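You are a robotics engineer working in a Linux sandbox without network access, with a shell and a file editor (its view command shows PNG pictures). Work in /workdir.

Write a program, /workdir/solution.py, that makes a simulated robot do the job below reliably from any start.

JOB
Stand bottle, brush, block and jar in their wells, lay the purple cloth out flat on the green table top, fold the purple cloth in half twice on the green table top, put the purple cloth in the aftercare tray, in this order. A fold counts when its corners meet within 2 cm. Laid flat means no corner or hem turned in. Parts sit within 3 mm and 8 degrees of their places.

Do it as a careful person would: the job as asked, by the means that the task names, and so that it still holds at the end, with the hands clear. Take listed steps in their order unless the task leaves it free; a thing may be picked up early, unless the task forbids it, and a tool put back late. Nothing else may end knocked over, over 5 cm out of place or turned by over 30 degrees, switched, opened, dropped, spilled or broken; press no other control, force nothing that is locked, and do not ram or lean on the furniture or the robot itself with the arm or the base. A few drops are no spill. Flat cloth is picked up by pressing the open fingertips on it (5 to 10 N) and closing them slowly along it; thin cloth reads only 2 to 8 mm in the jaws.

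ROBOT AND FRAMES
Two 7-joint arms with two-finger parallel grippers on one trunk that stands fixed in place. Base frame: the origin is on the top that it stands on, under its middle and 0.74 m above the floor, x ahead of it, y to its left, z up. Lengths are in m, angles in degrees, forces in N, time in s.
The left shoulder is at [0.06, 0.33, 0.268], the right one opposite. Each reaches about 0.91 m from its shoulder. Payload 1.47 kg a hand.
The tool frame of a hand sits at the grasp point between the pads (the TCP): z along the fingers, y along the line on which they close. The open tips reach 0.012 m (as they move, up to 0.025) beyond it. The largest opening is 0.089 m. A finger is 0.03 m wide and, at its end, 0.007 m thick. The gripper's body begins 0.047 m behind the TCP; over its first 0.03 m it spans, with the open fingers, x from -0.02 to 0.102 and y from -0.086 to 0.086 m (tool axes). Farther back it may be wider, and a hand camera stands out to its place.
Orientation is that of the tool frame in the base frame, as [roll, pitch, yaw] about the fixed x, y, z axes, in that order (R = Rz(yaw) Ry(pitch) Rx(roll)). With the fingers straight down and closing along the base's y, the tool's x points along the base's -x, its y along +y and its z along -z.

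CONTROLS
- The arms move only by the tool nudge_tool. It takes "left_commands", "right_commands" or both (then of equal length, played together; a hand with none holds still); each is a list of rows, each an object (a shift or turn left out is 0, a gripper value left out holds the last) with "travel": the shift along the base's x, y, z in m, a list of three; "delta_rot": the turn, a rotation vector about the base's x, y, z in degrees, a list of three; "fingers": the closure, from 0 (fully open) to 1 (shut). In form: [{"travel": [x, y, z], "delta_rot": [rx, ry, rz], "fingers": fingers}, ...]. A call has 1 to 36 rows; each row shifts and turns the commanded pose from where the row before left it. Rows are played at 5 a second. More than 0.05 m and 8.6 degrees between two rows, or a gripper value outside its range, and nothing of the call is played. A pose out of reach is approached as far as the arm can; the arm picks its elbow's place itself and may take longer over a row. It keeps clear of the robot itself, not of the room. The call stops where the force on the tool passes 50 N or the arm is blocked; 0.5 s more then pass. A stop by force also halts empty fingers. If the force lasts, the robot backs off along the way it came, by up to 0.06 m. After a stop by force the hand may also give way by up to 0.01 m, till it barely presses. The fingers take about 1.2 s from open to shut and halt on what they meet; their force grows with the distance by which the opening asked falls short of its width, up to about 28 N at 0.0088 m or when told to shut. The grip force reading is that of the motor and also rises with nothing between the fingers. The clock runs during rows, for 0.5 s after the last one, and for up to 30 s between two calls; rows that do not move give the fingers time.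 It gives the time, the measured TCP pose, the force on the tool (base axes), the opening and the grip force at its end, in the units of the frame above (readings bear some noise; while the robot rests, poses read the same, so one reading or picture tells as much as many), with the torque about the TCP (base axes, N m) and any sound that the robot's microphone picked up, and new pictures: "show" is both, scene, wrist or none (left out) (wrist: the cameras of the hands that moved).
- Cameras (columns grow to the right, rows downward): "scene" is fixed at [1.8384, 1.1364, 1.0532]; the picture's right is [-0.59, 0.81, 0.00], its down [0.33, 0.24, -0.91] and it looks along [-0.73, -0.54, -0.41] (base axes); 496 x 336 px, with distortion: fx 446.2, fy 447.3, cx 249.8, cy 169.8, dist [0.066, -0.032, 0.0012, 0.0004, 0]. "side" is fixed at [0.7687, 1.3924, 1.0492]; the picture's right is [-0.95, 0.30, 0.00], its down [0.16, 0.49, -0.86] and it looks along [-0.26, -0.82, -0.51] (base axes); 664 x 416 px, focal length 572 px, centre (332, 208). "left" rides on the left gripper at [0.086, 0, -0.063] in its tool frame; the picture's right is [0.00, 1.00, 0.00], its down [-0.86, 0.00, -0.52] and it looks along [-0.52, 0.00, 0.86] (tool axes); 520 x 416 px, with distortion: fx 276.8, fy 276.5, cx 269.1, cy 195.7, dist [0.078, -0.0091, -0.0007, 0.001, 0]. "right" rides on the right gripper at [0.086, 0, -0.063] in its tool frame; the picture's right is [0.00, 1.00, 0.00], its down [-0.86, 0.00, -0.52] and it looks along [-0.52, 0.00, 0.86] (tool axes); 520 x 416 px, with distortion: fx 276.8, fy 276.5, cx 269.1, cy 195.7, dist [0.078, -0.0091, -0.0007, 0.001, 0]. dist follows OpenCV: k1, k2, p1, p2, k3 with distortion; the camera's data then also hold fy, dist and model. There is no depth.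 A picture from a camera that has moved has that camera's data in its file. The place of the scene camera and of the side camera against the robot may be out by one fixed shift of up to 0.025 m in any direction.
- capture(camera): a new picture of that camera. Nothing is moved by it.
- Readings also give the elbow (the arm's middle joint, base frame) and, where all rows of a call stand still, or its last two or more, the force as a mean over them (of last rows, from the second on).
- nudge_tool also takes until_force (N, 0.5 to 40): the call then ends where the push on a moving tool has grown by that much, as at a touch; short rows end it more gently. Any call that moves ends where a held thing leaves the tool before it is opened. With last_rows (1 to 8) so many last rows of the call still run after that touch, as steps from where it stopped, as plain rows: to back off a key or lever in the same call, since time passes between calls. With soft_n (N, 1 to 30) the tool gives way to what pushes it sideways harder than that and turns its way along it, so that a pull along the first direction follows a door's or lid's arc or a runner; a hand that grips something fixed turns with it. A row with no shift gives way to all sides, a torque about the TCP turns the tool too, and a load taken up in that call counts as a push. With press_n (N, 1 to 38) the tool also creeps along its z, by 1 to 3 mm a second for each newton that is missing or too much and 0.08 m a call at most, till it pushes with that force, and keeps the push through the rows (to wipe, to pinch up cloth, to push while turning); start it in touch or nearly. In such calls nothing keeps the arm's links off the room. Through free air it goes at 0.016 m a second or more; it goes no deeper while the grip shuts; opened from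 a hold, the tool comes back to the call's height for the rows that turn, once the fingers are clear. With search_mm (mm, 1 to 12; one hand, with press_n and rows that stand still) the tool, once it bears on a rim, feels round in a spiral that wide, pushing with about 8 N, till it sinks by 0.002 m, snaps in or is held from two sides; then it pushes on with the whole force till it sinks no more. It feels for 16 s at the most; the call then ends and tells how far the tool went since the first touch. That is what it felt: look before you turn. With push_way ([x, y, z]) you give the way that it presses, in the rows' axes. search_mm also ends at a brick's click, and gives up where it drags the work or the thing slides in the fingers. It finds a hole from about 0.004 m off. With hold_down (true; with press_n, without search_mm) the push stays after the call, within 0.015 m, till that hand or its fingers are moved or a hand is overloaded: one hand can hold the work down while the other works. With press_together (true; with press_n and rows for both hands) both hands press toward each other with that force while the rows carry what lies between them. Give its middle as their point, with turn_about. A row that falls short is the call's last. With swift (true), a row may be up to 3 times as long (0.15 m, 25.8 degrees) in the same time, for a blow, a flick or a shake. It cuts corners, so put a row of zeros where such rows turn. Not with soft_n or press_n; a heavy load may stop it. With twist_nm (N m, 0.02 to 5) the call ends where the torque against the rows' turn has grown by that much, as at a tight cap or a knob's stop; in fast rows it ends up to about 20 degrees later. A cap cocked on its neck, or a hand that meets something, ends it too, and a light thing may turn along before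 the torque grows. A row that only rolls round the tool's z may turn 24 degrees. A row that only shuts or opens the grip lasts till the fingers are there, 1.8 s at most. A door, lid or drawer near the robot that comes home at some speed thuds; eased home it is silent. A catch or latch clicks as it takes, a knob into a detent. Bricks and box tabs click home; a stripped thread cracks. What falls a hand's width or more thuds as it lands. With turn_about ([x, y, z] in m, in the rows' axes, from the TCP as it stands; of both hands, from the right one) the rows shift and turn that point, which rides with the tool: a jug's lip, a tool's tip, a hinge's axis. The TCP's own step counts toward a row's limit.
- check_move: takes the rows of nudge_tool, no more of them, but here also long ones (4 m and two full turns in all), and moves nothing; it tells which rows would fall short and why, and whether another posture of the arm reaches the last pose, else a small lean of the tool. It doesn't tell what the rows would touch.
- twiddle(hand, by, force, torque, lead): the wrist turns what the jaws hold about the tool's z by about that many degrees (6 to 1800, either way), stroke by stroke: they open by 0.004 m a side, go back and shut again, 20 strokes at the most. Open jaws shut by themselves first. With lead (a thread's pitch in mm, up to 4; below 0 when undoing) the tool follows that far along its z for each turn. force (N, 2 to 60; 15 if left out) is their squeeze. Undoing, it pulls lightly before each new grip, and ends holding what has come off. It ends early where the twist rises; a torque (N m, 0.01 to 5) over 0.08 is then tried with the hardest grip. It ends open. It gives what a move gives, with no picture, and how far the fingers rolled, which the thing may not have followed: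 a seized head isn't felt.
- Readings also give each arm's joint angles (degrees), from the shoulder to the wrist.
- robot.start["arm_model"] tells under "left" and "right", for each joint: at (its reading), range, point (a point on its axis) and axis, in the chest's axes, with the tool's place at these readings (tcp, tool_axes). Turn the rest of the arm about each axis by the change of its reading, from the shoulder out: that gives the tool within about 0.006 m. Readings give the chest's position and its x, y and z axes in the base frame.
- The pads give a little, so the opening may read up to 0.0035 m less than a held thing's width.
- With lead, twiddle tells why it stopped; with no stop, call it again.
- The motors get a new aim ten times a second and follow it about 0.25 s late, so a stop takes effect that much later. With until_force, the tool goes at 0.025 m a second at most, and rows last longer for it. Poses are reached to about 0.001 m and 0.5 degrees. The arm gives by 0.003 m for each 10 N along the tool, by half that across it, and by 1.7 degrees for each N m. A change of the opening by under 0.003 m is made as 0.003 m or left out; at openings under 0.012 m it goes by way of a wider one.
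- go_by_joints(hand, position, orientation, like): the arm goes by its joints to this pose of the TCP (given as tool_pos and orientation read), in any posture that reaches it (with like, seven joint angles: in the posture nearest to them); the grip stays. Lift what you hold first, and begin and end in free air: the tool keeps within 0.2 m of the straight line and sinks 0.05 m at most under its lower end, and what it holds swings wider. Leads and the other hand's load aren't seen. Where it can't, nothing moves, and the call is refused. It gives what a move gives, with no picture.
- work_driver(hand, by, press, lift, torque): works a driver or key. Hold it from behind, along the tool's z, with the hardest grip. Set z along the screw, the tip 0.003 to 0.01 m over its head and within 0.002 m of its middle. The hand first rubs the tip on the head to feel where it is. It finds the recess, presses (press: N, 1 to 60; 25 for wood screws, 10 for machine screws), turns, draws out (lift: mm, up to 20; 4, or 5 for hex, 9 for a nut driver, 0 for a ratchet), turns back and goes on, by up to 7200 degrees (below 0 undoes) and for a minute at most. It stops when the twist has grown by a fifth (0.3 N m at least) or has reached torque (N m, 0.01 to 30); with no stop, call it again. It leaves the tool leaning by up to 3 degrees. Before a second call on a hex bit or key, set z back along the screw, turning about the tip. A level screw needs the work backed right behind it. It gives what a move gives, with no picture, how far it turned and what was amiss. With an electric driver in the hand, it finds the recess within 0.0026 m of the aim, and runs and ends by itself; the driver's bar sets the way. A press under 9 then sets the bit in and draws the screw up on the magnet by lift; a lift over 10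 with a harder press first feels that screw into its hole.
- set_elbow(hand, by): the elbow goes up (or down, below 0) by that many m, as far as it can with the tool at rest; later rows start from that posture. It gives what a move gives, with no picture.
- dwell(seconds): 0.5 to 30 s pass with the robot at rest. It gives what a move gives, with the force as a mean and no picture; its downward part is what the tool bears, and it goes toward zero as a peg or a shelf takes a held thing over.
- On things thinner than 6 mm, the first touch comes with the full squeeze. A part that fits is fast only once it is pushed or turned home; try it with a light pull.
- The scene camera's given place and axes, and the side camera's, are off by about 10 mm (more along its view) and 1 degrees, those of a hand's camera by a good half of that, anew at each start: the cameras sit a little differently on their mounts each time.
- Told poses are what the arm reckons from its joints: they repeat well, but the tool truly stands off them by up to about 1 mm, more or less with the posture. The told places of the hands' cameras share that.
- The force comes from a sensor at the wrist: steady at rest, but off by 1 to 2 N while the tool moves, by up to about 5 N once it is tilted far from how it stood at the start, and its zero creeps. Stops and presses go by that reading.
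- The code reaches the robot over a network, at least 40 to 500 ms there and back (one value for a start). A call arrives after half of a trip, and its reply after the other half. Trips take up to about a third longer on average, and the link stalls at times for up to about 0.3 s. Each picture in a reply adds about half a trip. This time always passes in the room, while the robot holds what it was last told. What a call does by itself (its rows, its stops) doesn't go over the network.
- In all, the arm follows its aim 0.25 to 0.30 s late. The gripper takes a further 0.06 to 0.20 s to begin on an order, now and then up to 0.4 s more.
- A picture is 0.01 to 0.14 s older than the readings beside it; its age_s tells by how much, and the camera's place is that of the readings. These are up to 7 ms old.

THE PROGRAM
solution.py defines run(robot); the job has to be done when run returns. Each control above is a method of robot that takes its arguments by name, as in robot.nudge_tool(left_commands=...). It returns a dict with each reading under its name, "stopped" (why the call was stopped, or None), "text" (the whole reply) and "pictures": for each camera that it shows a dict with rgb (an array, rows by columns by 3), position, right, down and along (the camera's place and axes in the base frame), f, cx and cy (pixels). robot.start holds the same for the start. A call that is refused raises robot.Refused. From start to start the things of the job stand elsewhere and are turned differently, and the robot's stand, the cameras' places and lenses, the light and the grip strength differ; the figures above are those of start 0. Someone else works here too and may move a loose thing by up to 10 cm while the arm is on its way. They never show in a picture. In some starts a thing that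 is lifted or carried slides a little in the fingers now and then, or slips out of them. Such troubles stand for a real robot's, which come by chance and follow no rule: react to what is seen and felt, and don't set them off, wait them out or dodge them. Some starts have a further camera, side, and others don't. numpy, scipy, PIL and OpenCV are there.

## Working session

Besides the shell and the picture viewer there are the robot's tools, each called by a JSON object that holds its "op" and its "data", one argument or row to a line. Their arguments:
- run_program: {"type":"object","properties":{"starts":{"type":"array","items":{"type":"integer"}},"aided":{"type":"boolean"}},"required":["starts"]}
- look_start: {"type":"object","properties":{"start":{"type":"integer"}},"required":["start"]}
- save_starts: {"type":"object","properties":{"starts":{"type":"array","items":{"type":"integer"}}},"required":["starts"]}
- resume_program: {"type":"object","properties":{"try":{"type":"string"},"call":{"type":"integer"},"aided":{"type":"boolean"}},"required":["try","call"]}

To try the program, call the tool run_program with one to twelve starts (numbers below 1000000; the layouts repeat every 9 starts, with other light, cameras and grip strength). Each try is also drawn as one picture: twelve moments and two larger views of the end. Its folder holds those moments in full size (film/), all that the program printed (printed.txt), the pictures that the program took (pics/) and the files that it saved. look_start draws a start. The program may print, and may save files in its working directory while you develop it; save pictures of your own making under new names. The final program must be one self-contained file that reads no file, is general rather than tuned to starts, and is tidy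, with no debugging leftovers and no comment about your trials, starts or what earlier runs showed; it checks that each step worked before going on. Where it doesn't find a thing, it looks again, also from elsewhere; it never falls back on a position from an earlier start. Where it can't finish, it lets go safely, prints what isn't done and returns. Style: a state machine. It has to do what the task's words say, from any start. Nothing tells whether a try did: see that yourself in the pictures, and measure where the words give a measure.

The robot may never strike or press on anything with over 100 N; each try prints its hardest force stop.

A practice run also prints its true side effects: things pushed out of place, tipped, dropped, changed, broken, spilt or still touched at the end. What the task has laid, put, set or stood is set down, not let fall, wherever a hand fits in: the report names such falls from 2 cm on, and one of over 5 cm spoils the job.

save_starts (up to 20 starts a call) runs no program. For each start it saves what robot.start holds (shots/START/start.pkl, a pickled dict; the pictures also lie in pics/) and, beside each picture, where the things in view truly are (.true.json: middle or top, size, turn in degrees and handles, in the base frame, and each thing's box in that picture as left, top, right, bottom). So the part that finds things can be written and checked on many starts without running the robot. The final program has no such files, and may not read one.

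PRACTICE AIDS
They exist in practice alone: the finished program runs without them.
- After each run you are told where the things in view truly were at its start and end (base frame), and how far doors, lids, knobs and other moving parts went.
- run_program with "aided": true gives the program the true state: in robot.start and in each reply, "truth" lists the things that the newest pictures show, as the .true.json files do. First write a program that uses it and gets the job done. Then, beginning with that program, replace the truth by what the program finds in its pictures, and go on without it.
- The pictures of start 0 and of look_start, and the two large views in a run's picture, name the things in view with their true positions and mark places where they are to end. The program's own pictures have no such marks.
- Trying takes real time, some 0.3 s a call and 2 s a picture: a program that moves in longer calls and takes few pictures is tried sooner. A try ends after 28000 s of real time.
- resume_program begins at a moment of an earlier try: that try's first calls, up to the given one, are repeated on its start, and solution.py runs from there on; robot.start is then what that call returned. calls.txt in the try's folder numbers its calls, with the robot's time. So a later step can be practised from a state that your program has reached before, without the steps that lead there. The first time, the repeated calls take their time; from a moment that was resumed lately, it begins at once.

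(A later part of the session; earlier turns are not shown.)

```bash
cd /workdir; cat src/m_job.py
```

```text
# ---------------------------------------------------------------- the job

class State(enum.Enum):
    SURVEY = enum.auto()
    FIND_PARTS = enum.auto()
    REACH_PART = enum.auto()
    GRIP_PART = enum.auto()
    CARRY_PART = enum.auto()
    SEAT_PART = enum.auto()
    CHECK_PART = enum.auto()
    PUT_BACK_PART = enum.auto()
    SET_DOWN_PART = enum.auto()
    FIND_CLOTH = enum.auto()
    MAKE_ROOM = enum.auto()
    DRAW_CLOTH = enum.auto()
    LAY_FLAT = enum.auto()
    PULL_BACK = enum.auto()
    FOLD_ONCE = enum.auto()
    FOLD_TWICE = enum.auto()
    STOW_CLOTH = enum.auto()
    CHECK_TRAY = enum.auto()
    SHIFT_CLOTH = enum.auto()
    LET_GO = enum.auto()
    FINISH = enum.auto()
    DONE = enum.auto()


CLOTH_STEPS = ("lay the cloth flat", "fold it once", "fold it a second time", "put it in the aftercare tray")
FLAT, STRIP, PACKET, STOWED = range(1, 5)


class Job:
    """The state machine.  Each state's method does its step and returns the next state."""

    MOST_VISITS = {State.FIND_CLOTH: 80, State.DRAW_CLOTH: 12, State.LAY_FLAT: 16, State.PULL_BACK: 16,
                   State.FOLD_ONCE: 6, State.FOLD_TWICE: 8, State.STOW_CLOTH: 6, State.SHIFT_CLOTH: 10}
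    MOST_TROUBLES = 7

    def __init__(self, robot):
        self.rig, self.scene = Rig(robot), Scene()
        self.visits, self.troubles = collections.Counter(), collections.Counter()
        self.views, self.failed_picks = [], []
        self.transfer = self.gripped = self.cloth = self.expected = self.shift = None
        self.trailing = np.array([0, 1.0, 0])
        self.steps_done, self.missed_pinches, self.eased = 0, 0, False

    def run(self):
        state = State.SURVEY
        while state is not State.DONE:
            state = self.step(state)

    def step(self, state):
        self.visits[state] += 1
        if self.visits[state] > self.MOST_VISITS.get(state, 30):
            return State.FINISH
        try:
            return getattr(self, state.name.lower())()
        except (Trouble, self.rig.robot.Refused, *UNMEASURABLE) as trouble:
            print(f"{state.name}: {trouble}")
            return self.after_trouble(state)

    def after_trouble(self, state):
        self.troubles[state, self.part] += 1
        if state is State.FINISH:
            return State.DONE
        if state is State.GRIP_PART:
            self.failed_picks.append(self.transfer.pick)
        if state in (State.CARRY_PART, State.SEAT_PART) and self.holds_part():
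            return State.PUT_BACK_PART
        return State.FINISH if self.troubles[state, self.part] > self.MOST_TROUBLES else State.LET_GO

    def let_go(self):
        """Free the hands, then look afresh at what is to be done."""
        self.rig.let_go()
        if not (self.scene.tray and self.scene.board):
            return State.SURVEY
        return State.FIND_PARTS if self.part else State.FIND_CLOTH

    def finish(self):
        """Say what, if anything, is not done, and leave the hands empty and clear."""
        undone = [f"stand the {part.name} in its well" for part in PARTS if part not in self.scene.seated]
        undone += CLOTH_STEPS[self.steps_done:]
        print("Not done: " + ", ".join(undone) + "." if undone else "The job is done.")
        self.rig.let_go()
        return State.DONE

    @property
    def part(self):
        return next((part for part in PARTS if part not in self.scene.seated), None)

    def holds_part(self):
        return abs(self.rig.opening("right") - self.transfer.width) < 0.005

    # ------------------------------------------------------------ looking round

    def survey(self):
        """Look at the table from several sides, to find the trays and the cameras' true places."""
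        rig, scene = self.rig, self.scene
        aside = ((0, 0), (0.03, -0.07), (-0.03, 0.05))[self.troubles[State.SURVEY, self.part] % 3]
        for hand, thing, point in (("left", WoodenTray, (0.32, 0.2)), ("right", Tray, (0.32, -0.27))):
            views = [rig.look_at(hand, np.add(point, aside), 0.42, (0, 30, -30, 60, -60)),
                     rig.look_at(hand, np.add(point, aside), 0.34)]
            pose = calibrate_on(views, thing)
            if not pose:
                raise Trouble(f"the {hand} camera's pictures of the tray do not agree")
            if thing is Tray:
                scene.tray = pose
            else:
                scene.board = pose
        scene.update_wells(views)
        self.views = views
        return State.FIND_PARTS if scene.find_parts(views) or scene.seated else State.REACH_PART

    def see_tray(self):
        """A picture of the aftercare tray from its far side, where no part hides another."""
        rig, scene = self.rig, self.scene
        for _ in range(3):
            before = scene.tray
            view = rig.look_at("right", before.apply((-0.04, 0, 0)), 0.3, (180, 200, 160), (0, -12, 12),
                               scene.obstacles())
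            if not scene.update_tray([view]):
                scene.update_tray([rig.look_at("right", (0.33, -0.3), 0.42)])
            elif np.linalg.norm(scene.tray.p - before.p) < 0.03:
                return view
        raise Trouble("the aftercare tray is not to be seen")

    def find_parts(self):
        """See which parts stand in their wells, and look for the others from more and more places."""
        rig, scene = self.rig, self.scene
        self.views = views = [self.see_tray()]
        scene.update_wells(views)
        missing = [part for part in PARTS if part not in scene.seated]
        for point, height, yaws in (((0.36, -0.2), 0.4, (180, 210, 150)), ((0.33, -0.23), 0.36, (270, 240, 90)),
                                    ((0.4, -0.08), 0.36, (180, 150, 210)), ((0.25, -0.12), 0.36, (240, 210, 180))):
            if missing:
                views.append(rig.look_at("right", point, height, yaws))
                scene.update_board(views)
                missing = scene.find_parts(views)
        if self.part in missing:
            raise Trouble(f"the {self.part.name} is not to be seen")
        return State.REACH_PART if self.part else State.FIND_CLOTH

    # ------------------------------------------------------------ the parts

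    def reach_part(self):
        """Hover over the part and make sure that it still stands there."""
        rig, scene, part = self.rig, self.scene, self.part
        before = scene.loose[part]
        plan = plan_transfer(rig, part, before, part.seat(scene.tray), scene.obstacles(part), self.failed_picks)
        rig.travel("right", plan.hover, [plan.pick, *plan.way, plan.place, plan.place.raised(0.1)],
                   0.08, scene.obstacles(), plan.posture)
        now = scene.find_part([rig.look("right")] + ([] if plan.into_well else self.views), part)
        if not now:
            raise Trouble(f"the {part.name} is not where it was")
        shift = part.middle(now) - part.middle(before)
        if np.linalg.norm(shift) > 0.005 or abs(now.R[:, 2] @ before.R[:, 2]) < 0.99:
            return State.REACH_PART
        self.transfer = replace(plan, pick=plan.pick.shifted(shift))
        return State.GRIP_PART

    def grip_part(self):
        rig, part, plan = self.rig, self.part, self.transfer
        rig.move({"right": [plan.hover]}, openings={"right": plan.width + 0.016}, rest=2)
        if rig.move({"right": [plan.pick]}, 0.025, rest=1, until_force=6):
            raise Trouble(f"the fingers met something on the way to the {part.name}")
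        rig.grip({"right": plan.width - 0.012}, steps=3)
        if not self.holds_part():
            raise Trouble(f"the fingers did not close on the {part.name}")
        if plan.into_well:
            view = self.scene.of_held(rig.look("right"), part)
            held = foot_in_view(view, part, view.tool @ plan.grasp.inverse()).pose
            self.transfer = replace(plan, grasp=held.inverse() @ view.tool)
            self.gripped = pose_in_hand(view, part, self.transfer.grasp.inverse())
        del self.scene.loose[part]
        return State.CARRY_PART

    def carry_part(self):
        rig, plan = self.rig, self.transfer
        rig.move({"right": plan.way[:1]}, 0.1)
        rig.move({"right": plan.way[1:]}, 0.15, rest=1)
        if rig.move({"right": [plan.place.raised(0.032)]}, 0.025, rest=1, until_force=3):
            rig.withdraw({"right": 0.008 * UP})
        return State.SEAT_PART if plan.into_well else State.SET_DOWN_PART

    def seat_part(self):
        """Line the part up with its well by a picture that shows both, and lower it in."""
        rig, scene, part, plan = self.rig, self.scene, self.part, self.transfer
        if not self.holds_part():
            raise Trouble(f"the {part.name} has slipped out")
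        view = rig.look("right")
        held = held_in_view(scene.of_held(view, part), part, plan.grasp, self.gripped)
        if not scene.update_tray([view], [held.apply(part.corners)]):
            raise Trouble("the tray is not where it was")
        seat = scene.well_in_view(view, part, held)
        spin = bearing(held.R[:, 0]) if part.round else bearing(seat.R[:, 0])
        upright = turn(UP, wrap(spin - bearing(held.R[:, 0]), 180) + bearing(held.R[:, 0]))
        place = Pose(seat.p, upright) @ held.inverse() @ view.tool
        place = Pose(place.p + rig.aim["right"].p - view.tool.p, place.R)
        print('step', place.p - rig.aim['right'].p, rig.aim['right'].turn_to(place))
        rig.move({"right": [place.raised(0.028)]}, 0.05, rest=1)
        rig.move({"right": [place.raised(-0.004)]}, 0.02, until_force=5)
        if rig.pose("right").p[2] > place.p[2] + 0.006:
            rig.play({"right": [{}] * 5}, press_n=6, search_mm=4, push_way=[0, 0, -1])
        if rig.pose("right").p[2] > place.p[2] + 0.012:
            rig.move({"right": [place.raised(0.032)]}, 0.05, rest=2)
            raise Trouble(f"the {part.name} does not go into its well")
        rig.grip({"right": plan.width + 0.008})
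        rig.move({"right": [rig.aim["right"].raised(0.07)]}, 0.1, rest=1)
        return State.CHECK_PART

    def check_part(self):
        scene, part = self.scene, self.part
        views = [self.rig.look("right")]
        body = part.seat(scene.tray).apply(part.corners)
        if not (scene.update_tray(views, [body]) and scene.sits_in_well(views, part)):
            return State.FIND_PARTS
        scene.seated.add(part)
        return State.REACH_PART if self.part in scene.loose else State.FIND_PARTS

    def put_back_part(self):
        """Set the held part down where it came from, so that the hand is free to look round."""
        rig, plan = self.rig, self.transfer
        way = [rig.aim["right"], *plan.way[::-1]]
        nearest = 1 + int(np.argmin([np.linalg.norm(pose.p - way[0].p) for pose in way[1:]]))
        rig.move({"right": way[nearest:]}, 0.1)
        self.transfer = replace(plan, place=plan.pick)
        return State.SET_DOWN_PART

    def set_down_part(self):
        rig, plan = self.rig, self.transfer
        rig.move({"right": [plan.place.raised(-0.006)]}, 0.025, until_force=3)
        rig.grip({"right": plan.width + 0.012}, steps=3)
        rig.withdraw({"right": 0.09 * UP})
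        return State.FIND_PARTS

    # ------------------------------------------------------------ the cloth

    def park(self, hand):
        place = np.array([0.4, 0.26 if hand == "left" else -0.41, 0.22])
        if np.linalg.norm(self.rig.aim[hand].p - place) > 0.02:
            self.rig.travel(hand, Pose(place, hand_axes(180)), obstacles=self.scene.obstacles())

    def see_cloth(self, z=0.002):
        """Get the whole cloth into one picture, looking where it should be and then elsewhere."""
        rig, scene = self.rig, self.scene
        places = [scene.board.p if self.expected is None else self.expected, (0.36, -0.13), (0.34, 0.2), (0.33, -0.3)]
        for attempt in range(7):
            if not places:
                break
            place = places.pop(0)
            hand, other = HANDS if place[1] > 0.05 else HANDS[::-1]
            self.park(other)
            view = rig.look_at(hand, (np.clip(place[0], 0.3, 0.42), place[1]), 0.39 + 0.015 * attempt,
                               obstacles=scene.obstacles())
            self.cloth = cloth = Patch.seen_in(view, z)
            if cloth and not len(cloth.cut):
                self.expected = cloth.middle
                return view
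            if cloth:
                places.insert(0, cloth.middle + 0.025 * unit(cloth.cut.mean(0) - cloth.middle))
        raise Trouble("the cloth is not to be seen")

    def find_cloth(self):
        """See how the cloth lies, and so what is to be done with it next."""
        scene = self.scene
        view = self.see_cloth()
        cloth = self.cloth
        scene.update_edge([view])
        scene.update_board([view])
        if view.camera is self.rig.cameras["right"] and not scene.update_tray([view]):
            self.see_tray()
        print('cloth', cloth.corners[:, :2].round(4).tolist(), cloth.sides, round(cloth.area / CLOTH_SIDE ** 2, 3))
        if self.steps_done >= PACKET and scene.in_compartment(cloth.middle[None], 0.0):
            return State.CHECK_TRAY
        play = 0.004 * np.clip(1 + self.visits[State.LAY_FLAT], 2, 4)
        if cloth.is_rectangle(*FLAT_SIZE, play) and cloth.middle[1] < 0.05:
            self.steps_done = FLAT
            return State.FOLD_ONCE
        if self.steps_done in (FLAT, STRIP) and cloth.is_rectangle(*STRIP_SIZE, 0.015):
            self.steps_done = STRIP
            self.shift = shift_to_edge(cloth, CLOTH_SIDE, scene.edge, STRIP_OVERHANG)
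            return State.SHIFT_CLOTH if self.shift else State.FOLD_TWICE
        if self.steps_done in (STRIP, PACKET) and cloth.is_rectangle(*PACKET_SIZE, 0.017):
            self.steps_done = PACKET
            self.shift = shift_to_edge(cloth, CLOTH_SIDE / 2, scene.edge, PACKET_OVERHANG)
            return State.SHIFT_CLOTH if self.shift else State.STOW_CLOTH
        self.steps_done = 0
        if cloth.middle[1] > 0.05:
            return State.MAKE_ROOM
        if cloth.outline[:, 0].max() > scene.edge - 0.004 and pulling_bars(cloth, cloth.near_side):
            return State.PULL_BACK
        return State.LAY_FLAT if cloth.hems(self.trailing) and self.missed_pinches < 3 else State.DRAW_CLOTH

    def make_room(self):
        """Where the trays stand too close for the cloth, ease the wooden one aside."""
        rig, scene = self.rig, self.scene
        if self.eased or flat_spot(scene.obstacles(), scene.edge)[1] > 0.012:
            return State.DRAW_CLOTH
        board = Pose(scene.board.p, turn(UP, wrap(bearing(scene.board.R[:, 0]), 180)))
        along, depth = easing_push(board, scene.tray, scene.edge)
        print('push', along, depth)
        R, touch = hand_axes(bearing(board.R[:, 0]) + 180), -WoodenTray.size[1] / 2 - 0.014
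        way = [tips_at(board.apply((along, touch + y, z)), R) for y, z in
               ((-0.011, 0.05), (-0.011, 0.005), (depth, 0.005), (depth - 0.012, 0.005), (depth - 0.012, 0.06))]
        self.park("right")
        rig.travel("left", way[0], way[1:], 0.0, scene.obstacles())
        rig.move({"left": way[1:2]}, 0.05, rest=3)
        self.eased = True
        rig.move({"left": way[2:3]}, 0.025, until_force=12)
        rig.move({"left": [rig.aim["left"].shifted(pose.p - way[2].p) for pose in way[3:]]}, 0.08)
        return State.FIND_CLOTH

    def draw_cloth(self):
        """Pinch the middle of the cloth's right edge and draw it out onto the free table."""
        rig, scene = self.rig, self.scene
        spot, _ = flat_spot(scene.obstacles(), scene.edge)
        left = np.array([0, 1.0, 0])
        way = drawing_way(self.cloth, spot, scene)
        self.park("right")
        rig.travel("left", way[0], way[1:], EDGE_PINCH, scene.obstacles())
        rig.pinch(["left"], left)
        rig.move({"left": way[1:]}, 0.1, rest=2)
        rig.stroke(["left"], 0.032, -left, 5, press_n=3)
        rig.withdraw({"left": 0.06 * UP})
        self.expected, self.trailing, self.missed_pinches = spot.p, left, 0
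        return State.FIND_CLOTH

    def lay_flat(self):
        """Take the cloth by two corners, let it hang, and sweep it out till that hem hangs over the table's edge.

        The sweep is brisk, so that the lower corners trail and cannot tuck themselves under.
        A cloth that is still bunched up could slide off the edge, and is only swept out on the table.
        """
        rig, scene = self.rig, self.scene
        spot, _ = flat_spot(scene.obstacles(), scene.edge)
        plans = laying_plans(self.cloth, self.trailing, 0.008 * self.missed_pinches, spot)
        try:
            paths = rig.bring_both(HEM_PINCH, scene.obstacles(), plans)
        except OutOfReach:
            return State.DRAW_CLOTH
        inward = unit(sum(path[2].p - path[1].p for path in paths.values()) * (1, 1, 0))
        rig.move({hand: path[1:2] for hand, path in paths.items()}, rest=1)
        self.missed_pinches += 1
        rig.pinch(HANDS, inward)
        self.missed_pinches = 0
        rig.carry({hand: path[2:7] for hand, path in paths.items()})
        spread = self.cloth.area > 0.62 * CLOTH_SIDE ** 2 and all(map(rig.holds, HANDS))
        sweeps = {hand: (path[6:] if spread else shortened(path[6:]))[1:] for hand, path in paths.items()}
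        rig.carry(sweeps, 0.5, swift=True)
        rig.stroke(HANDS, 0.05, spot.R[:, 0], 4)
        rig.withdraw(dict.fromkeys(HANDS, (0.01, 0, 0.06)))
        self.expected, self.trailing = spot.apply((0.03, 0, 0)), -spot.R[:, 0]
        return State.FIND_CLOTH

    def pull_back(self):
        """Press on the near corners and slide the cloth back onto the table, which smooths its far hem."""
        rig, scene = self.rig, self.scene
        spot, _ = flat_spot(scene.obstacles(), scene.edge)
        plans = (ways_to_hold(pulling_bars(self.cloth, spot, inset)) for inset in (0, 0.006, 0.015, 0.03))
        paths = rig.bring_both(0.003, scene.obstacles(), plans)
        rig.move({hand: path[1:2] for hand, path in paths.items()}, 0.12, rest=1)
        rig.move({hand: path[2:3] for hand, path in paths.items()}, 0.04, rest=1)
        rig.slide({hand: path[3] for hand, path in paths.items()})
        self.expected = spot.p
        return State.FIND_CLOTH

    def fold_once(self):
        """Lift the flat cloth by its middle line, so that its halves meet, and sweep them out together."""
        rig, scene, corners = self.rig, self.scene, self.cloth.corners
        near, far = corners[[0, 3]].mean(0), corners[[1, 2]].mean(0)
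        crease = np.array([scene.edge - 0.012 - CLOTH_SIDE / 2, self.cloth.middle[1] + 0.105, 0])
        bars = halving_bars(near, far, crease)
        paths = rig.bring_both(HEM_PINCH, scene.obstacles(), [ways_to_hold(bars, HANDS)])
        rig.move({hand: [path[1].raised(0.07)] for hand, path in paths.items()}, rest=2)
        rig.move({hand: [path[1].shifted(self.centring(hand, near, far))] for hand, path in paths.items()}, 0.1, rest=1)
        rig.pinch(HANDS)
        rig.carry({hand: path[2:5] for hand, path in paths.items()})
        rig.carry({hand: path[5:] for hand, path in paths.items()}, 0.5, swift=True)
        rig.stroke(HANDS, 0.03, np.array([0, 1.0, 0]), 3)
        rig.withdraw(dict.fromkeys(HANDS, (0, 0.02, 0.05)), 0.06)
        return State.FIND_CLOTH

    def centring(self, hand, near, far):
        """The shift that brings a hand over the cloth's middle line, by a close look at the end that it hovers over."""
        view = self.rig.look(hand)
        share = 0.1 if view.tool.p[0] < (near[0] + far[0]) / 2 else 0.9
        line, cloth = Pose(near + share * (far - near), turn(UP, bearing(far - near))), Patch.seen_in(view)
        offset = cloth.off_middle(line) if cloth else None
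        print('centring', hand, line.p, offset)
        return (offset or 0.0) * line.R[:, 1]

    def fold_twice(self):
        """Scoop up the strip's end where it overhangs the table, and turn it over like a page."""
        rig, scene, corners = self.rig, self.scene, self.cloth.corners
        length = min(self.cloth.sides[0], FLAT_SIZE[0]) * unit(corners[1] - corners[0])
        moves = {hand: page_turn(hand, near + length + (0, 0.014 * side, 0), near + (0, 0.009 * side - 0.002, 0),
                                 scene.edge)
                 for hand, near, side in (("right", corners[0], 1), ("left", corners[3], -1))}
        rig.bring_both(0.003, scene.obstacles(), [[{hand: sum(parts, []) for hand, parts in moves.items()}]])
        come, shut, arc, away = ({hand: parts[k] for hand, parts in moves.items()} for k in range(4))
        rig.scoop(come, shut)
        rig.carry(arc)
        if not all(map(rig.holds, HANDS)):
            self.steps_done = 0
        rig.stroke(HANDS, 0.05, np.array([-1.0, 0, 0]), 5)
        rig.move({hand: path[1:] for hand, path in away.items()}, 0.08)
        return State.FIND_CLOTH

    def stow_cloth(self):
        """Scoop up the packet by its crease and lay it into the tray's compartment."""
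        rig, scene = self.rig, self.scene
        come, shut, way, away = stowing_way(self.cloth, scene.edge, scene.tray)
        rig.travel("right", come[0], come[1:] + shut + way + away, MAX_OPENING, scene.obstacles())
        rig.scoop({"right": come}, {"right": shut})
        rig.carry({"right": way}, 0.06)
        rig.stroke(["right"], 0.02, -scene.tray.R[:, 1], 3)
        rig.withdraw({"right": 0.1 * UP}, 0.06)
        self.expected = scene.tray.apply((Tray.compartment_x, 0, 0))
        return State.CHECK_TRAY

    def check_tray(self):
        """See that the folded cloth lies within its compartment, and the parts still in their wells."""
        scene = self.scene
        scene.update_wells([self.see_tray()])
        self.see_cloth(Tray.floor + 0.004)
        cloth = self.cloth
        print('cloth', cloth.corners[:, :2].round(4).tolist(), cloth.sides, round(cloth.area / CLOTH_SIDE ** 2, 3))
        if not scene.in_compartment(cloth.middle[None], 0.0):
            return State.FIND_CLOTH
        if not cloth.is_rectangle(*PACKET_SIZE, 0.025):
            self.steps_done = STRIP
            return State.FINISH
        if not scene.in_compartment(cloth.outline, 0.004):
            goal = scene.tray.apply((Tray.compartment_x, 0, 0))
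            lead = 0.02 * unit(goal - cloth.middle)
            self.shift = [Pose(point + lead, scene.tray.R) for point in (cloth.middle, goal)]
            return State.SHIFT_CLOTH
        self.steps_done = STOWED
        return State.FIND_PARTS if self.part else State.FINISH

    def shift_cloth(self):
        """Press spread fingertips on the folded cloth, and slide it to where it is wanted."""
        rig, obstacles, opening = self.rig, self.scene.obstacles(), 0.07
        start, goal = self.shift
        stages = (start.raised(0.06), start.raised(0.02), goal.raised(0.005))
        ways = [[tips_at(pose.p, pose.R @ hand_axes(yaw)) for pose in stages] for yaw in (180, 0, 270, 90)]
        way = max(ways, key=lambda way: min(hand_clearance(way, opening, obstacles), 0.01))
        self.park("left")
        rig.travel("right", way[0], way[1:], opening, obstacles)
        rig.move({"right": way[1:2]}, 0.05, rest=1)
        rig.slide({"right": way[2]})
        self.expected = self.cloth.middle + goal.p - start.p
        return State.FIND_CLOTH


def run(robot):
    Job(robot).run()
```

```bash
cd /workdir; cat src/a_head.py src/c_rig.py; cat dev/j.sh; cat dev/build.py
```

```text
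"""Stand four parts in their wells, lay the cloth flat, fold it twice and put it in the tray.

The job is a state machine (class Job).  Every state looks with the hand cameras,
acts, and names the next state; a step is left only after a picture has confirmed it.
Lengths are in metres, angles in degrees, positions in the robot's base frame.
"""
import collections
import copy
import enum
import itertools
from dataclasses import dataclass, field, replace

import cv2
import numpy as np
from scipy import ndimage, optimize
from scipy.spatial.transform import Rotation

UP = np.array([0.0, 0.0, 1.0])
HANDS = ("left", "right")

# The fixed room.
TABLE_X = (-0.17, 0.54)
TABLE_Y = (-0.52, 0.375)
BACK_WALL_X = -0.185
SIDE_WALL_Y = -0.53
MAST_RADIUS = 0.07
COLUMN_RADIUS = 0.048

# The gripper.
MAX_OPENING = 0.0888
TIP = 0.0255


class Trouble(Exception):
    """A step did not go as planned; the state machine decides what follows."""


class OutOfReach(Trouble):
    """The hands cannot get at the thing as it lies."""


# What measuring raises when a picture holds too little to measure.
UNMEASURABLE = (ValueError, IndexError, cv2.error)


# ---------------------------------------------------------------- geometry

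def turn(axis, degrees):
    return Rotation.from_rotvec(np.asarray(axis, float) * degrees, degrees=True).as_matrix()


def heading(degrees):
    return np.array([np.cos(np.radians(degrees)), np.sin(np.radians(degrees)), 0.0])


def bearing(vector):
    return float(np.degrees(np.arctan2(vector[1], vector[0])))


def wrap(degrees, period=360.0):
    return (degrees + period / 2) % period - period / 2


def unit(vector):
    return vector / np.maximum(np.linalg.norm(vector, axis=-1, keepdims=True), 1e-12)


def rating(entry):
    return entry[0]


def at_height(point, z):
    return np.array([point[0], point[1], z], float)


def hand_axes(yaw, tilt=0.0):
    """Fingers down.  The camera faces along `yaw`; `tilt` leans the wrist the same way."""
    return turn(UP, yaw) @ turn((0, 1, 0), tilt) @ np.diag([-1.0, 1.0, -1.0])


@dataclass(frozen=True, eq=False)
class Pose:
    p: np.ndarray
    R: np.ndarray

    def shifted(self, by):
        return Pose(self.p + by, self.R)

    def raised(self, dz):
        return self.shifted(dz * UP)

    def nudged(self, by):
        """Shifted by by[:3] and turned by by[3:], both in its own axes."""
        return self @ Pose(by[:3], turn(by[3:], 1))

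    def apply(self, points):
        return np.asarray(points) @ self.R.T + self.p

    def local(self, points):
        return (np.asarray(points) - self.p) @ self.R

    def __matmul__(self, other):
        return Pose(self.apply(other.p), self.R @ other.R)

    def inverse(self):
        return Pose(-self.p @ self.R, self.R.T)

    def turn_to(self, other):
        return Rotation.from_matrix(other.R @ self.R.T).as_rotvec(degrees=True)

    def toward(self, other, share):
        return Pose(self.p + share * (other.p - self.p), turn(self.turn_to(other), share) @ self.R)


def sample_path(poses, step=0.02, step_turn=6.0):
    """The poses after the first on a polyline, at most a step apart."""
    samples = []
    for a, b in zip(poses, poses[1:]):
        size = max(np.linalg.norm(b.p - a.p) / step, np.linalg.norm(a.turn_to(b)) / step_turn)
        count = max(1, int(np.ceil(size)))
        samples += [a.toward(b, (k + 1) / count) for k in range(count)]
    return samples


@dataclass(frozen=True, eq=False)
class Box:
    """An obstacle: a box with rounded upright edges, standing on the origin of its pose."""
    pose: Pose
    size: tuple
    rounding: float = 0.0

    def distance(self, points):
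        half = np.array(self.size) / 2
        over = np.abs(self.pose.local(points) - half[2] * UP) - half
        flat = over[..., :2] + self.rounding
        side = (np.linalg.norm(np.maximum(flat, 0), axis=-1) + np.minimum(flat.max(-1), 0)
                - self.rounding)
        both = np.stack([side, over[..., 2]], -1)
        return np.linalg.norm(np.maximum(both, 0), axis=-1) + np.minimum(both.max(-1), 0)


# ---------------------------------------------------------------- driving the robot

class Rig:
    """The robot with its commanded poses, and moves that are checked before they are made."""

    SAFE_MARGIN = 0.02
    HIGH = 0.17

    def __init__(self, robot):
        self.robot = robot
        self.reading = robot.start
        chest = Pose(np.array(robot.start["chest position"], float),
                     np.array(robot.start["chest axes"], float).T)
        self.arms = {h: Arm(robot.start["arm_model"][h], chest) for h in HANDS}
        self.aim = {h: self.pose(h) for h in HANDS}
        self.pressed = dict.fromkeys(HANDS, False)
        self.asked = dict.fromkeys(HANDS, MAX_OPENING)
        self.blocked = set()
        self.chance = np.random.default_rng(0)
        self.cameras = {h: Camera(robot.start["pictures"][h], self.pose(h)) for h in HANDS}

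    def pose(self, hand):
        axes = Rotation.from_euler("xyz", self.reading[hand + "_orientation"], degrees=True)
        return Pose(np.array(self.reading[hand + "_tool_pos"], float), axes.as_matrix())

    def joints(self, hand):
        return np.array([self.reading[hand + "_joint angles"]], float)

    def opening(self, hand):
        return float(self.reading[hand + "_grip_width"])

    def holds(self, hand):
        return self.opening(hand) > self.asked[hand] + 0.001

    def force(self, hand):
        return np.array(self.reading[hand + "_force"], float)

    def other_balls(self, hand):
        other = HANDS[1 - HANDS.index(hand)]
        return self.arms[other].balls(self.joints(other))[0]

    def look(self, hand):
        picture = self.robot.capture(camera=hand)["pictures"][hand]
        return View(picture, self.cameras[hand], self.pose(hand), self.opening(hand))

    def play(self, rows, **options):
        """Play rows, given for each hand; return why the robot stopped early, if it did."""
        length = max(map(len, rows.values()))
        for first in range(0, length, 36):
            chunk = {h: (r + [{}] * length)[first:min(first + 36, length)] for h, r in rows.items()}
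            self.reading = self.robot.nudge_tool(
                **{h + "_commands": r for h, r in chunk.items()}, **options)
            for hand, played in chunk.items():
                aim = self.aim[hand]
                for row in played:
                    aim = Pose(aim.p + row.get("travel", 0), turn(row.get("delta_rot", 0 * UP), 1) @ aim.R)
                    if "fingers" in row:
                        self.asked[hand] = (1 - row["fingers"]) * MAX_OPENING
                now = self.pose(hand)
                astray = np.linalg.norm(aim.p - now.p) > 0.008 or np.linalg.norm(aim.turn_to(now)) > 3
                pressing = bool(self.reading["stopped"]) or "press_n" in options
                self.aim[hand] = now if pressing or astray or self.pressed[hand] else aim
                self.pressed[hand] = pressing
            if self.reading["stopped"]:
                self.blocked |= set(rows) if "blocked" in self.reading["stopped"] else set()
                return self.reading["stopped"]
        return None

    def rows(self, paths, speed):
        """Rows that take the hands through their waypoints in step, easing in and out."""
        paths = {h: [self.aim[h]] + list(path) for h, path in paths.items()}
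        legs = len(next(iter(paths.values()))) - 1
        rows = {h: [] for h in paths}
        for leg in range(legs):
            shifts = {h: path[leg + 1].p - path[leg].p for h, path in paths.items()}
            turns = {h: path[leg].turn_to(path[leg + 1]) for h, path in paths.items()}
            size = max(max(np.linalg.norm(shifts[h]) / (speed / 5), np.linalg.norm(turns[h]) / 8)
                       for h in paths)
            shares = [1.0] * max(1, int(np.ceil(size)))
            if size > 1 and leg == 0:
                shares = [0.4] + shares
            if size > 1 and leg == legs - 1:
                shares = shares + [0.4]
            for share in np.array(shares) / sum(shares):
                for h in paths:
                    rows[h].append({"travel": (shifts[h] * share).tolist(),
                                    "delta_rot": (turns[h] * share).tolist()})
        return rows

    def move(self, paths, speed=0.2, openings=None, rest=0, **options):
        """Move along waypoints; a stop that was not asked for is Trouble.

        The fingers narrow at the start of the way, and widen toward its end.
        """
        rows = self.rows(paths, speed)
        for hand, opening in (openings or {}).items():
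            row = rows[hand][0] if opening < self.opening(hand) else rows[hand][-6:][0]
            row["fingers"] = closure(opening)
        stop = self.play({h: r + [{}] * rest for h, r in rows.items()}, **options)
        if stop and "until_force" not in options:
            raise Trouble(stop)
        if not stop and any(np.linalg.norm(self.pose(h).p - path[-1].p) > 0.012 for h, path in paths.items()):
            raise Trouble("the arm fell short")
        return stop

    def withdraw(self, shifts, speed=0.08):
        """Take hands that have let go away; they may be stopped once, for having lost touch."""
        paths = {hand: [self.aim[hand].shifted(shift)] for hand, shift in shifts.items()}
        if self.play(self.rows(paths, speed)):
            self.move(paths, speed)

    def grip(self, openings, steps=1, rest=2, **options):
        """Bring the fingers to these openings, in even steps."""
        rows = {h: [{"fingers": closure(w)} for w in np.linspace(self.opening(h), goal, steps + 1)[1:]]
                + [{}] * rest for h, goal in openings.items()}
        return self.play(rows, **options)

    def margin_along(self, hand, q, poses):
        """For each starting posture, the arm's least margin along the poses."""
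        arm = self.arms[hand]
        path, held = arm.follow(q, sample_path(poses))
        return np.where(held, arm.margin(path, self.other_balls(hand)).min(1), -1.0)

    def best_posture(self, hand, poses):
        """The posture at the first pose from which the others are best followed, and its margin."""
        arm, now = self.arms[hand], self.joints(hand)
        continued, held = arm.follow(now, sample_path([self.aim[hand], poses[0]]))
        q = np.vstack([continued[held, -1], arm.postures(poses[0])])
        if not len(q):
            return None, -1.0
        margins = self.margin_along(hand, q, poses)
        merit = np.minimum(margins, 1.5 * self.SAFE_MARGIN) - 2e-5 * np.linalg.norm(q - now, axis=1)
        merit[:held.sum()] += 0.01 * (margins[:held.sum()] > 0.015)
        return q[merit.argmax()], float(margins[merit.argmax()])

    def best_pair(self, paths):
        """Postures at the paths' starts that let both arms follow them in step, and their margin."""
        counts = np.max([[len(sample_path([a, b])) for a, b in zip(p, p[1:])] for p in paths.values()], 0)
        choices = {}
        for hand, poses in paths.items():
            arm, now = self.arms[hand], self.joints(hand)
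            continued, held = arm.follow(now, sample_path([self.aim[hand], poses[0]]))
            q = np.vstack([continued[held, -1], arm.postures(poses[0])])
            if not len(q):
                return None, -1.0
            steps = [a.toward(b, (k + 1) / n) for a, b, n in zip(poses, poses[1:], counts) for k in range(n)]
            path, held = arm.follow(q, steps)
            margins = np.where(held, arm.margin(path).min(1), -1.0)
            effort = 2e-5 * np.linalg.norm(q - now, axis=1)
            order = np.argsort(effort - np.minimum(margins, 1.5 * self.SAFE_MARGIN))[:12]
            choices[hand] = [(q[i], margins[i], effort[i], arm.balls(path[i])) for i in order]
        rated = []
        for left, right in itertools.product(choices["left"], choices["right"]):
            apart = np.linalg.norm(left[3][:, :, None] - right[3][:, None], axis=-1)
            margin = min(left[1], right[1], (apart - Arm.RADII[:, None] - Arm.RADII).min())
            merit = min(margin, 1.5 * self.SAFE_MARGIN) - left[2] - right[2]
            rated.append((merit, {"left": left[0], "right": right[0]}, margin))
        return max(rated, key=rating)[1:]

    def travel(self, hand, goal, then=(), opening=None, obstacles=(), posture=None, strict=False):
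        """Take an empty hand through free air to a pose from which `then` can be followed.

        `posture` is the one to change to if the present one won't do; with `strict`, no other will.
        """
        start = self.aim[hand]
        width = max(self.opening(hand), opening or 0)
        high = [start.raised(max(0, self.HIGH - start.p[2])), goal.raised(max(0, self.HIGH - goal.p[2]))]
        openings = None if opening is None else {hand: opening}
        if posture is None:
            posture, margin = self.best_posture(hand, [high[1], goal, *then])
        else:
            margin = self.margin_along(hand, posture[None], [high[1], goal, *then])[0]
        if margin < 0:
            raise Trouble(f"the {hand} arm has no clear posture there")
        here = self.arms[hand].margin(self.joints(hand), self.other_balls(hand))[0]
        needed = min(self.SAFE_MARGIN, margin - 0.003, here - 0.003)
        room = min(0.015, hand_clearance([start, goal], width, obstacles) - 0.002)
        halfway = high[0].toward(high[1], 0.5)
        other_way = Pose(halfway.p, turn(UP, 180) @ halfway.R)
        routes = ([goal], high + [goal], [high[0], other_way, high[1], goal])
        for route in () if hand in self.blocked else routes:
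            reached = self.arms[hand].follow(self.joints(hand), sample_path([start, *route]))[0][0, -1]
            if strict and np.abs(reached - posture).max() > 8:
                continue
            if (hand_clearance(sample_path([start, *route]), width, obstacles) > room
                    and self.margin_along(hand, self.joints(hand), [start, *route, *then])[0] > needed):
                return self.move({hand: route}, openings=openings, rest=1)
        self.blocked.discard(hand)
        self.rise(hand)
        self.swing(hand, high[1], posture)
        return self.move({hand: [goal]}, openings=openings, rest=1)

    def rise(self, hand):
        """Lift the hand above everything on the table, as far as the arm keeps clear; it may lean a little."""
        start, now = self.aim[hand], self.joints(hand)
        needed = min(0.003, self.margin_along(hand, now, [start, start])[0] - 0.002)
        for height, lean in itertools.product(np.arange(self.HIGH - start.p[2], 0.009, -0.02), (0, 6, -6, 12, -12)):
            leaning = Pose(start.p, turn(start.R[:, 1], lean) @ start.R)
            path = [leaning.raised(0.004), leaning.raised(height)]
            if self.margin_along(hand, now, [start, *path])[0] > needed and self.in_reach({hand: path}, 0.12):
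                return self.move({hand: path}, 0.12)
        return None

    def in_reach(self, paths, speed):
        """Whether the controller itself expects to follow these waypoints."""
        rows = self.rows(paths, speed)
        return "fall short" not in self.robot.check_move(**{h + "_commands": r for h, r in rows.items()})["text"]

    def let_go(self):
        """Lower what the hands hold till it rests, open them, and lift them clear."""
        holding = [hand for hand in HANDS if self.holds(hand)]
        if holding:
            depth = max(0.0, min(self.aim[hand].p[2] for hand in holding) - TIP)
            self.play(self.rows({hand: [self.aim[hand].raised(-depth)] for hand in holding}, 0.025), until_force=3)
            self.grip({hand: self.opening(hand) + 0.016 for hand in holding}, steps=3)
        low = [hand for hand in HANDS if self.aim[hand].p[2] < TIP + 0.01]
        if low:
            self.withdraw(dict.fromkeys(low, 0.015 * UP))
        for hand in HANDS:
            self.rise(hand)
            if hand in self.blocked:
                self.back_off(hand)

    def back_off(self, hand):
        """Take a raised hand that is close to its own arm's column forward, away from it."""
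        start = self.aim[hand]
        lack = 0.23 - np.linalg.norm((start.p - self.arms[hand].shoulder)[:2])
        if lack > 0.01 and start.p[2] > self.HIGH - 0.035:
            self.play(self.rows({hand: [start.shifted((lack, 0, 0))]}, 0.08))

    def choose_pair(self, choices, opening, obstacles):
        """The first pair of paths that suits the arms well, else the best that will do, and their postures."""
        best = (0.008, None, None)
        for paths in choices:
            if all(hand_clearance(sample_path(path), opening, obstacles) > 0.001 for path in paths.values()):
                postures, margin = self.best_pair(paths)
                best = max(best, (margin, paths, postures), key=rating)
                if margin > self.SAFE_MARGIN:
                    break
        print('pair', best[0])
        return best[1:]

    def bring_both(self, opening, obstacles, plans):
        """Take both hands to the start of a pair of paths from the first plan that offers one, and return it."""
        for choices in plans:
            paths, postures = self.choose_pair(choices, opening, obstacles)
            if paths:
                for hand in ("right", "left"):
                    self.travel(hand, paths[hand][0], (), opening, obstacles, postures[hand], strict=True)
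                return paths
        raise OutOfReach("the arms cannot take this together")

    def press(self, hands, force):
        """Set the fingertips down, one hand after the other, till they push with about that force."""
        unloaded = {hand: self.force(hand) for hand in hands}
        for hand in hands:
            if not self.move({hand: [self.aim[hand].raised(-0.04)]}, 0.025, until_force=0.7 * force):
                raise Trouble("there is nothing under the fingers")
        for _ in range(8):
            self.play({hand: [{}] * 3 for hand in hands}, press_n=force, push_way=[0, 0, -1])
            if all((self.force(hand) - unloaded[hand])[2] > 0.65 * force for hand in hands):
                break

    def slide(self, goals, force=5):
        """Press the fingertips on the cloth, slide it along the table with them, and lift off."""
        self.press(list(goals), force)
        level = {hand: [Pose(at_height(goal.p, self.aim[hand].p[2]), goal.R)] for hand, goal in goals.items()}
        self.move(level, 0.04, rest=1, press_n=force, push_way=[0, 0, -1])
        self.withdraw(dict.fromkeys(goals, 0.05 * UP))

    def pinch(self, hands, drift=None, force=7):
        """Press the open fingertips on the cloth and shut them along it, while the hands drift."""
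        self.press(hands, force)
        self.stroke(hands, 0.0, drift, 8, press_n=force, push_way=[0, 0, -1])
        self.move({hand: [self.aim[hand].raised(0.006)] for hand in hands}, 0.05)
        print('pinched', [self.opening(hand) for hand in hands])
        if min(map(self.opening, hands)) < 0.0013:
            raise Trouble("the fingers have not caught the cloth")

    def scoop(self, come, shut):
        """Rise with one finger under cloth that overhangs the table, and shut the other one down on it."""
        self.move({hand: path[1:2] for hand, path in come.items()}, openings=dict.fromkeys(come, MAX_OPENING), rest=3)
        self.move({hand: path[2:4] for hand, path in come.items()}, 0.05, rest=1)
        self.move({hand: path[4:] for hand, path in come.items()}, 0.03, rest=1)
        rows = self.rows(shut, 0.1)
        for played in rows.values():
            for row, opening in zip(played, np.linspace(MAX_OPENING, 0, len(played) + 1)[1:]):
                row["fingers"] = closure(opening)
        self.play({hand: played + [{}] * 2 for hand, played in rows.items()})
        print('scooped', [self.opening(hand) for hand in come])
        if not all(map(self.holds, come)):
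            self.stroke(come, MAX_OPENING, np.array([1.0, 0, 0]), 6)
            raise Trouble("the fingers have not caught the cloth's end")

    def carry(self, paths, speed=0.1, **options):
        """Move with cloth in the hands.  If one of them loses it, go on, so that the other sets it down."""
        for _ in HANDS:
            try:
                return self.move(paths, speed, rest=2, **options)
            except Trouble:
                if min(map(self.opening, paths)) > 0.001:
                    raise
                misses = np.sum([[np.linalg.norm(pose.p - self.aim[hand].p) for pose in path]
                                 for hand, path in paths.items()], 0)
                paths = {hand: path[misses.argmin():] for hand, path in paths.items()}
        return self.move(paths, speed, rest=2, **options)

    def stroke(self, hands, opening, drift, steps, **options):
        """Open or shut by steps; with a drift, a unit vector, one finger of each hand stands still."""
        rows = {}
        for hand in hands:
            start = self.opening(hand)
            shift = 1e-5 * UP if drift is None else drift * abs(opening - start) / 2 / steps
            rows[hand] = [{"fingers": closure(w), "travel": shift.tolist()}
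                          for w in np.linspace(start, opening, steps + 1)[1:]] + [{}]
        self.play(rows, **options)

    def look_at(self, hand, point, height, yaws=(180, 150, 210, 120, 240, 90, 270), tilts=(20, 5),
                obstacles=()):
        """Look down on a point, from the first of the yaws that the arm can take with ease."""
        poses = [self.cameras[hand].over(point, height, yaw, tilt) for yaw in yaws for tilt in tilts]
        poses = [pose for pose in poses if hand_clearance([pose], MAX_OPENING, obstacles) > 0.02]
        now = self.joints(hand)
        for pose in poses:
            if self.margin_along(hand, now, [self.aim[hand].raised(0.01), pose])[0] > self.SAFE_MARGIN:
                break
        else:
            pose = max(poses, key=lambda p: min(self.best_posture(hand, [p, p])[1], self.SAFE_MARGIN))
        self.travel(hand, pose, opening=MAX_OPENING, obstacles=obstacles)
        if self.opening(hand) < MAX_OPENING - 0.002:
            self.grip({hand: MAX_OPENING})
        return self.look(hand)

    def swing(self, hand, goal, posture):
        """Change posture by the joints, along a route that keeps clear of everything."""
        arm = self.arms[hand]
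        for attempt in range(5):
            now = self.joints(hand)[0]
            route = arm.route(now, posture, self.other_balls(hand), self.chance, attempt == 0)
            try:
                for q in [hop for a, b in zip([now, *route], route) for hop in arm.hops(a, b)][:-1]:
                    p, R = arm.forward(q[None])[:2]
                    self.by_joints(hand, Pose(p[0], R[0]), q)
                if route:
                    return self.by_joints(hand, goal, posture)
            except self.robot.Refused:
                continue
        raise Trouble(f"the {hand} arm cannot change its posture")

    def by_joints(self, hand, goal, posture):
        angles = Rotation.from_matrix(goal.R).as_euler("xyz", degrees=True)
        self.reading = self.robot.go_by_joints(
            hand=hand, position=goal.p.tolist(), orientation=angles.tolist(), like=posture.tolist())
        self.aim[hand] = self.pose(hand)
        if self.reading["stopped"]:
            raise Trouble(self.reading["stopped"])


def closure(opening):
    return float(np.clip(1 - opening / MAX_OPENING, 0, 1))


#!/bin/bash
cd /workdir; echo "PAR=dict($1)" > tmp/par.py; shift; python3 dev/build.py tmp/par.py dev/log.py dev/truth.py dev/trace.py "$@"; python3 -c "import ast;ast.parse(open('solution.py').read())"
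import sys,glob,re
s='\n\n\n'.join(open(f).read().strip('\n') for f in sorted(glob.glob('/workdir/src/*.py')))
if len(sys.argv)==1: s=re.sub(r"^ *print\('.*\n",'',s+'\n',flags=re.M)
for f in sys.argv[1:]: s+='\n\n'+open(f).read()
open('/workdir/solution.py','w').write(s.rstrip()+'\n')
```

```bash
cd /workdir; ls; ls tries 2>/dev/null | tail -20; cat dev/st.py; cat dev/top.py; cat dev/log.py; cat dev/truth.py; cat dev/trace.py
```

```text
dev
pics
runs
shots
solution.py
src
src_078
start0
summ.py
tmp
# st.py RUN... : corner offsets (mm) after fold 1, fold 2 and in the tray; order near-bottom, near-top, far-bottom, far-top
import sys,glob,numpy as np
np.set_printoptions(linewidth=200,precision=1,suppress=True)
A=[]
for run in sys.argv[1:]:
  for r in sorted(glob.glob('/workdir/runs/%s_*'%run)):
    last=None;S={}
    txt=open(r+'/log.txt').read()
    if 'FAULT FOLD' in txt or 'FAULT LAY' in txt: continue
    for l in txt.split('\n'):
        if l.startswith('> TRUE cloth [['): last=np.array(eval(l[l.index('[['):l.index(']]')+2]),float)
        elif l.startswith('STATE') and last is not None: S[l.split()[1]]=last
    if not all(k in S for k in('FOLD_ONCE','FOLD_TWICE','STOW_CLOTH','FINISH')): continue
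    F=S['FOLD_ONCE'];m=F.mean(0)
    pick=lambda sx,sy:int(np.argmax((F-m)@[sx,sy,0]))
    o=[pick(-1,-1),pick(-1,1),pick(1,-1),pick(1,1)]
    s,p,t=(S[k][o] for k in('FOLD_TWICE','STOW_CLOTH','FINISH'))
    tt=(t-t[0])[:,[1,0,2]]*(-1,1,1)
    sp=lambda c:np.linalg.norm(c[:,None]-c,axis=-1).max()
    f=lambda c:' '.join('%3d,%3d,%2d'%tuple(x) for x in c)
    print(r.split('/')[-1].ljust(13),'strip',f([s[1]-s[0],s[3]-s[2]]),'| pk',f((p-p[0])[1:]),'%2d'%sp(p),'| tray',f(tt[1:]),'%2d'%sp(t))
    A.append(np.r_[s[1]-s[0],s[3]-s[2],(p-p[0])[1:].ravel(),tt[1:].ravel()])
A=np.array(A);print('median',np.median(A,0));print('sd    ',A.std(0))
# top.py RUN_startS[:k] ... : top views (1 mm/px) of the last k wide pictures of a run without log
import sys,glob,json,cv2,numpy as np
rows=[]
for a in sys.argv[1:]:
    run,_,k=a.partition(':');k=int(k or 7);row=[]
    for f in sorted(glob.glob('/workdir/runs/%s/pics/*_[lr]*.png'%run)):
        c=json.load(open(f[:-3]+'json'))
        if c['position'][2]<0.385: continue
        row.append((f,c))
    ims=[]
    for f,c in row[-k:]:
        im=cv2.imread(f);R=np.array([c['right'],c['down'],c['along']]);p=np.array(c['position'])
        def grab(x0,y0,n,s):
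            u,v=np.meshgrid(np.arange(n),np.arange(n));P=np.stack([x0-(v-n/2)*s,y0-(u-n/2)*s,0*u+0.003],-1)
            px=cv2.projectPoints(((P-p)@R.T).reshape(-1,3),np.zeros(3),np.zeros(3),np.array([[c['f'],0,c['cx']],[0,c['fy'],c['cy']],[0,0,1]]),np.array(c['dist'],float))[0].reshape(n,n,2).astype(np.float32)
            return cv2.remap(im,px[...,0],px[...,1],cv2.INTER_CUBIC)
        t=grab(0.38,-0.2,200,0.004).astype(int);m=(t[...,0]>t[...,1]*1.2)&(t[...,2]>t[...,1]*1.12)
        v,u=np.nonzero(m);x0,y0=(0.38-(np.median(v)-100)*0.004,-0.2-(np.median(u)-100)*0.004) if len(v) else (0.38,-0.2)
        s=0.001 if m.sum()*16e-6>0.028 else 0.0006
        t=grab(x0,y0,340,s);cv2.putText(t,run[-4:]+' '+f.split('/')[-1][:3],(3,14),0,0.5,(0,0,255),1);ims.append(t)
    rows.append(np.hstack(ims+[0*ims[0]]*(k-len(ims))))
w=max(r.shape[1] for r in rows)
cv2.imwrite('/workdir/tmp/m.png',np.vstack([np.pad(r,((0,0),(0,w-r.shape[1]),(0,0))) for r in rows]))
import pickle,time,sys
LOG=open('log.txt','w')
def log(*a):
    LOG.write(" ".join(map(str,a))+"\n");LOG.flush()
class Logged:
    def __init__(s,robot):
        s._r=robot;s.start=dict(robot.start);s.Refused=robot.Refused;s.truth=robot.start.get('truth');s.n=0;s.last=robot.start;s.tag=''
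        if 'arm_model' not in s.start or 'left' not in s.start['pictures'] or 'right' not in s.start['pictures']:
            s.start['pictures']={h:robot.capture(camera=h)['pictures'][h] for h in HANDS}
            s.start['arm_model']=pickle.load(open('/workdir/shots/0/start.pkl','rb'))['arm_model']
    def __getattr__(s,name):
        def call(**k):
            s.n+=1
            try: r=getattr(s._r,name)(**k)
            except s.Refused as e:
                log('  REFUSED',name,e,{a:np.round(b,3).tolist() for a,b in k.items() if a in('position','like')}); raise
            s.truth=r.get('truth') or s.truth
            if 'time_s' in r: s.last=r
            if name=='capture':
                pickle.dump(dict(pic=r['pictures'][k['camera']],cam=k['camera'],truth=s.truth,last={a:b for a,b in s.last.items() if a not in('pictures','text')},tag=s.tag,n=s.n),open('v%03d_%s.pkl'%(s.n,k['camera']),'wb'))
                log('  #%d capture'%s.n,k['camera'],s.tag)
            elif name=='check_move': log('  check',r['text'][:300])
            else:
                hs=[k['hand']] if 'hand' in k else [h for h in HANDS if h+'_commands' in k]
                o={a:b for a,b in k.items() if a not in('left_commands','right_commands','position','orientation','hand','like')}
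                log('  #%d %.0fs %s'%(s.n,r['time_s'],name[:5]),o or '',*['%s p%s F%s w%.4f q%s'%(h[0],r[h+'_tool_pos'],r[h+'_force'],r[h+'_grip_width'],[round(x) for x in r[h+'_joint angles']]) for h in hs],('STOP '+r['stopped'].split(';')[0]) if r['stopped'] else '',r['text'].split('time_s')[0].strip() if not r['stopped'] else '',*[l for l in r['text'].split('\n') if 'sound' in l or 'heard' in l])
            return r
        return call
NAMES={'bottle':'chain wash bottle','brush':'chain brush','block':'buffing block','jar':'polish jar'}
def tr_get(truth,name):
    for t in truth:
        if t['name']==name and 'centre' in t: return t
def tr_pose(truth,name):
    t=tr_get(truth,NAMES.get(name,name))
    if t is None: return None
    return Pose(np.array([*t['centre'][:2],t['foot_top_z'][0]]),turn(UP,t['yaw']-90))
# dev wrapper: logs states, prints and calls into log.txt
import builtins,traceback
np.set_printoptions(precision=4,suppress=True,linewidth=200)
def print(*a,**k): log('>',*a)
_step=Job.step
def step(self,state):
    self.rig.robot.tag=state.name;t=time.process_time()
    log('STATE',state.name,self.rig.reading.get('time_s'),'n',self.rig.robot.n)
    if state.name in PAR.get('stop',()): return State.DONE
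    r=_step(self,state)
    T=self.rig.robot.truth;c=T and tr_get(T,'purple cloth')
    if c and state.name in('FIND_CLOTH','CHECK_TRAY'):
        C=np.array(c['own_corners']);D=np.linalg.norm(C[:,None]-C,axis=-1)
        log('> TRUE cloth',(C*1000).round().astype(int).tolist(),'dist',(D[np.triu_indices(4,1)]*1000).round().astype(int).tolist(),{k:v for k,v in c.items() if 'open' in k})
    if time.process_time()-t>3: log('  cpu %.1f'%(time.process_time()-t))
    return r
Job.step=step
def run(robot):
    try: Job(Logged(robot)).run()
    except Exception: log(traceback.format_exc())
_seat=Scene.well_in_view
def well_in_view(self,view,part,held):
    r=_seat(self,view,part,held);T=LOGGED[0].truth
    if T and tr_pose(T,part.name) and tr_pose(T,'aftercare tray'):
        t=tr_pose(T,part.name).p-part.seat(tr_pose(T,'aftercare tray')).p
        log('> TRUE',part.name,'err of held-seat (mm)',(1e3*((held.p-r.p)-t)).round(1))
    return r
Scene.well_in_view=well_in_view
LOGGED=[]
def run(robot):
    try: LOGGED.append(Logged(robot));j=Job(LOGGED[0]);j.steps_done=PAR.get('folds',-1)+1;j.run()
    except Exception: log(traceback.format_exc())
_play=Rig.play
def play(self,rows,**o):
    r=_play(self,rows,**o)
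    if self.robot.tag in PAR.get('film',()) and min(self.pose(h).p[2] for h in rows)<PAR.get('filmz',0.1):
        for h in rows: self.robot.capture(camera=h)
        c=self.robot.truth and tr_get(self.robot.truth,'purple cloth')
        if c: log('  corners',(np.array(c['own_corners'])*1000).round().astype(int).tolist())
    return r
Rig.play=play
def run(robot):
    try:
        LOGGED.append(Logged(robot));j=Job(LOGGED[0]);j.steps_done=PAR.get('folds',-1)+1
        if 'begin' not in PAR: return j.run()
        d=pickle.load(open('/workdir/tmp/prep_%s.pkl'%__import__('re').search(r'start(\d+)',__import__('os').getcwd())[1],'rb'))
        for h in HANDS: j.rig.cameras[h].mount,j.rig.cameras[h].tint=d[h][:2];j.rig.cameras[h].seat=Pose(*d[h][4:])
        j.scene.board=Pose(*d['left'][2:4]);j.scene.tray=Pose(*d['right'][2:4]);j.scene.edge=0.544
        T=LOGGED[0].truth or []
        j.scene.tray=tr_pose(T,'aftercare tray') or j.scene.tray;j.scene.board=tr_pose(T,'wooden tray') or j.scene.board
        if 'PART' not in PAR['begin']: j.scene.seated=set(PARTS);j.expected=np.array(PAR.get('at',(0.36,-0.11,0)))
        state=State[PAR['begin']]
        while state is not State.DONE: state=j.step(state)
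    except Exception: log(traceback.format_exc())
```

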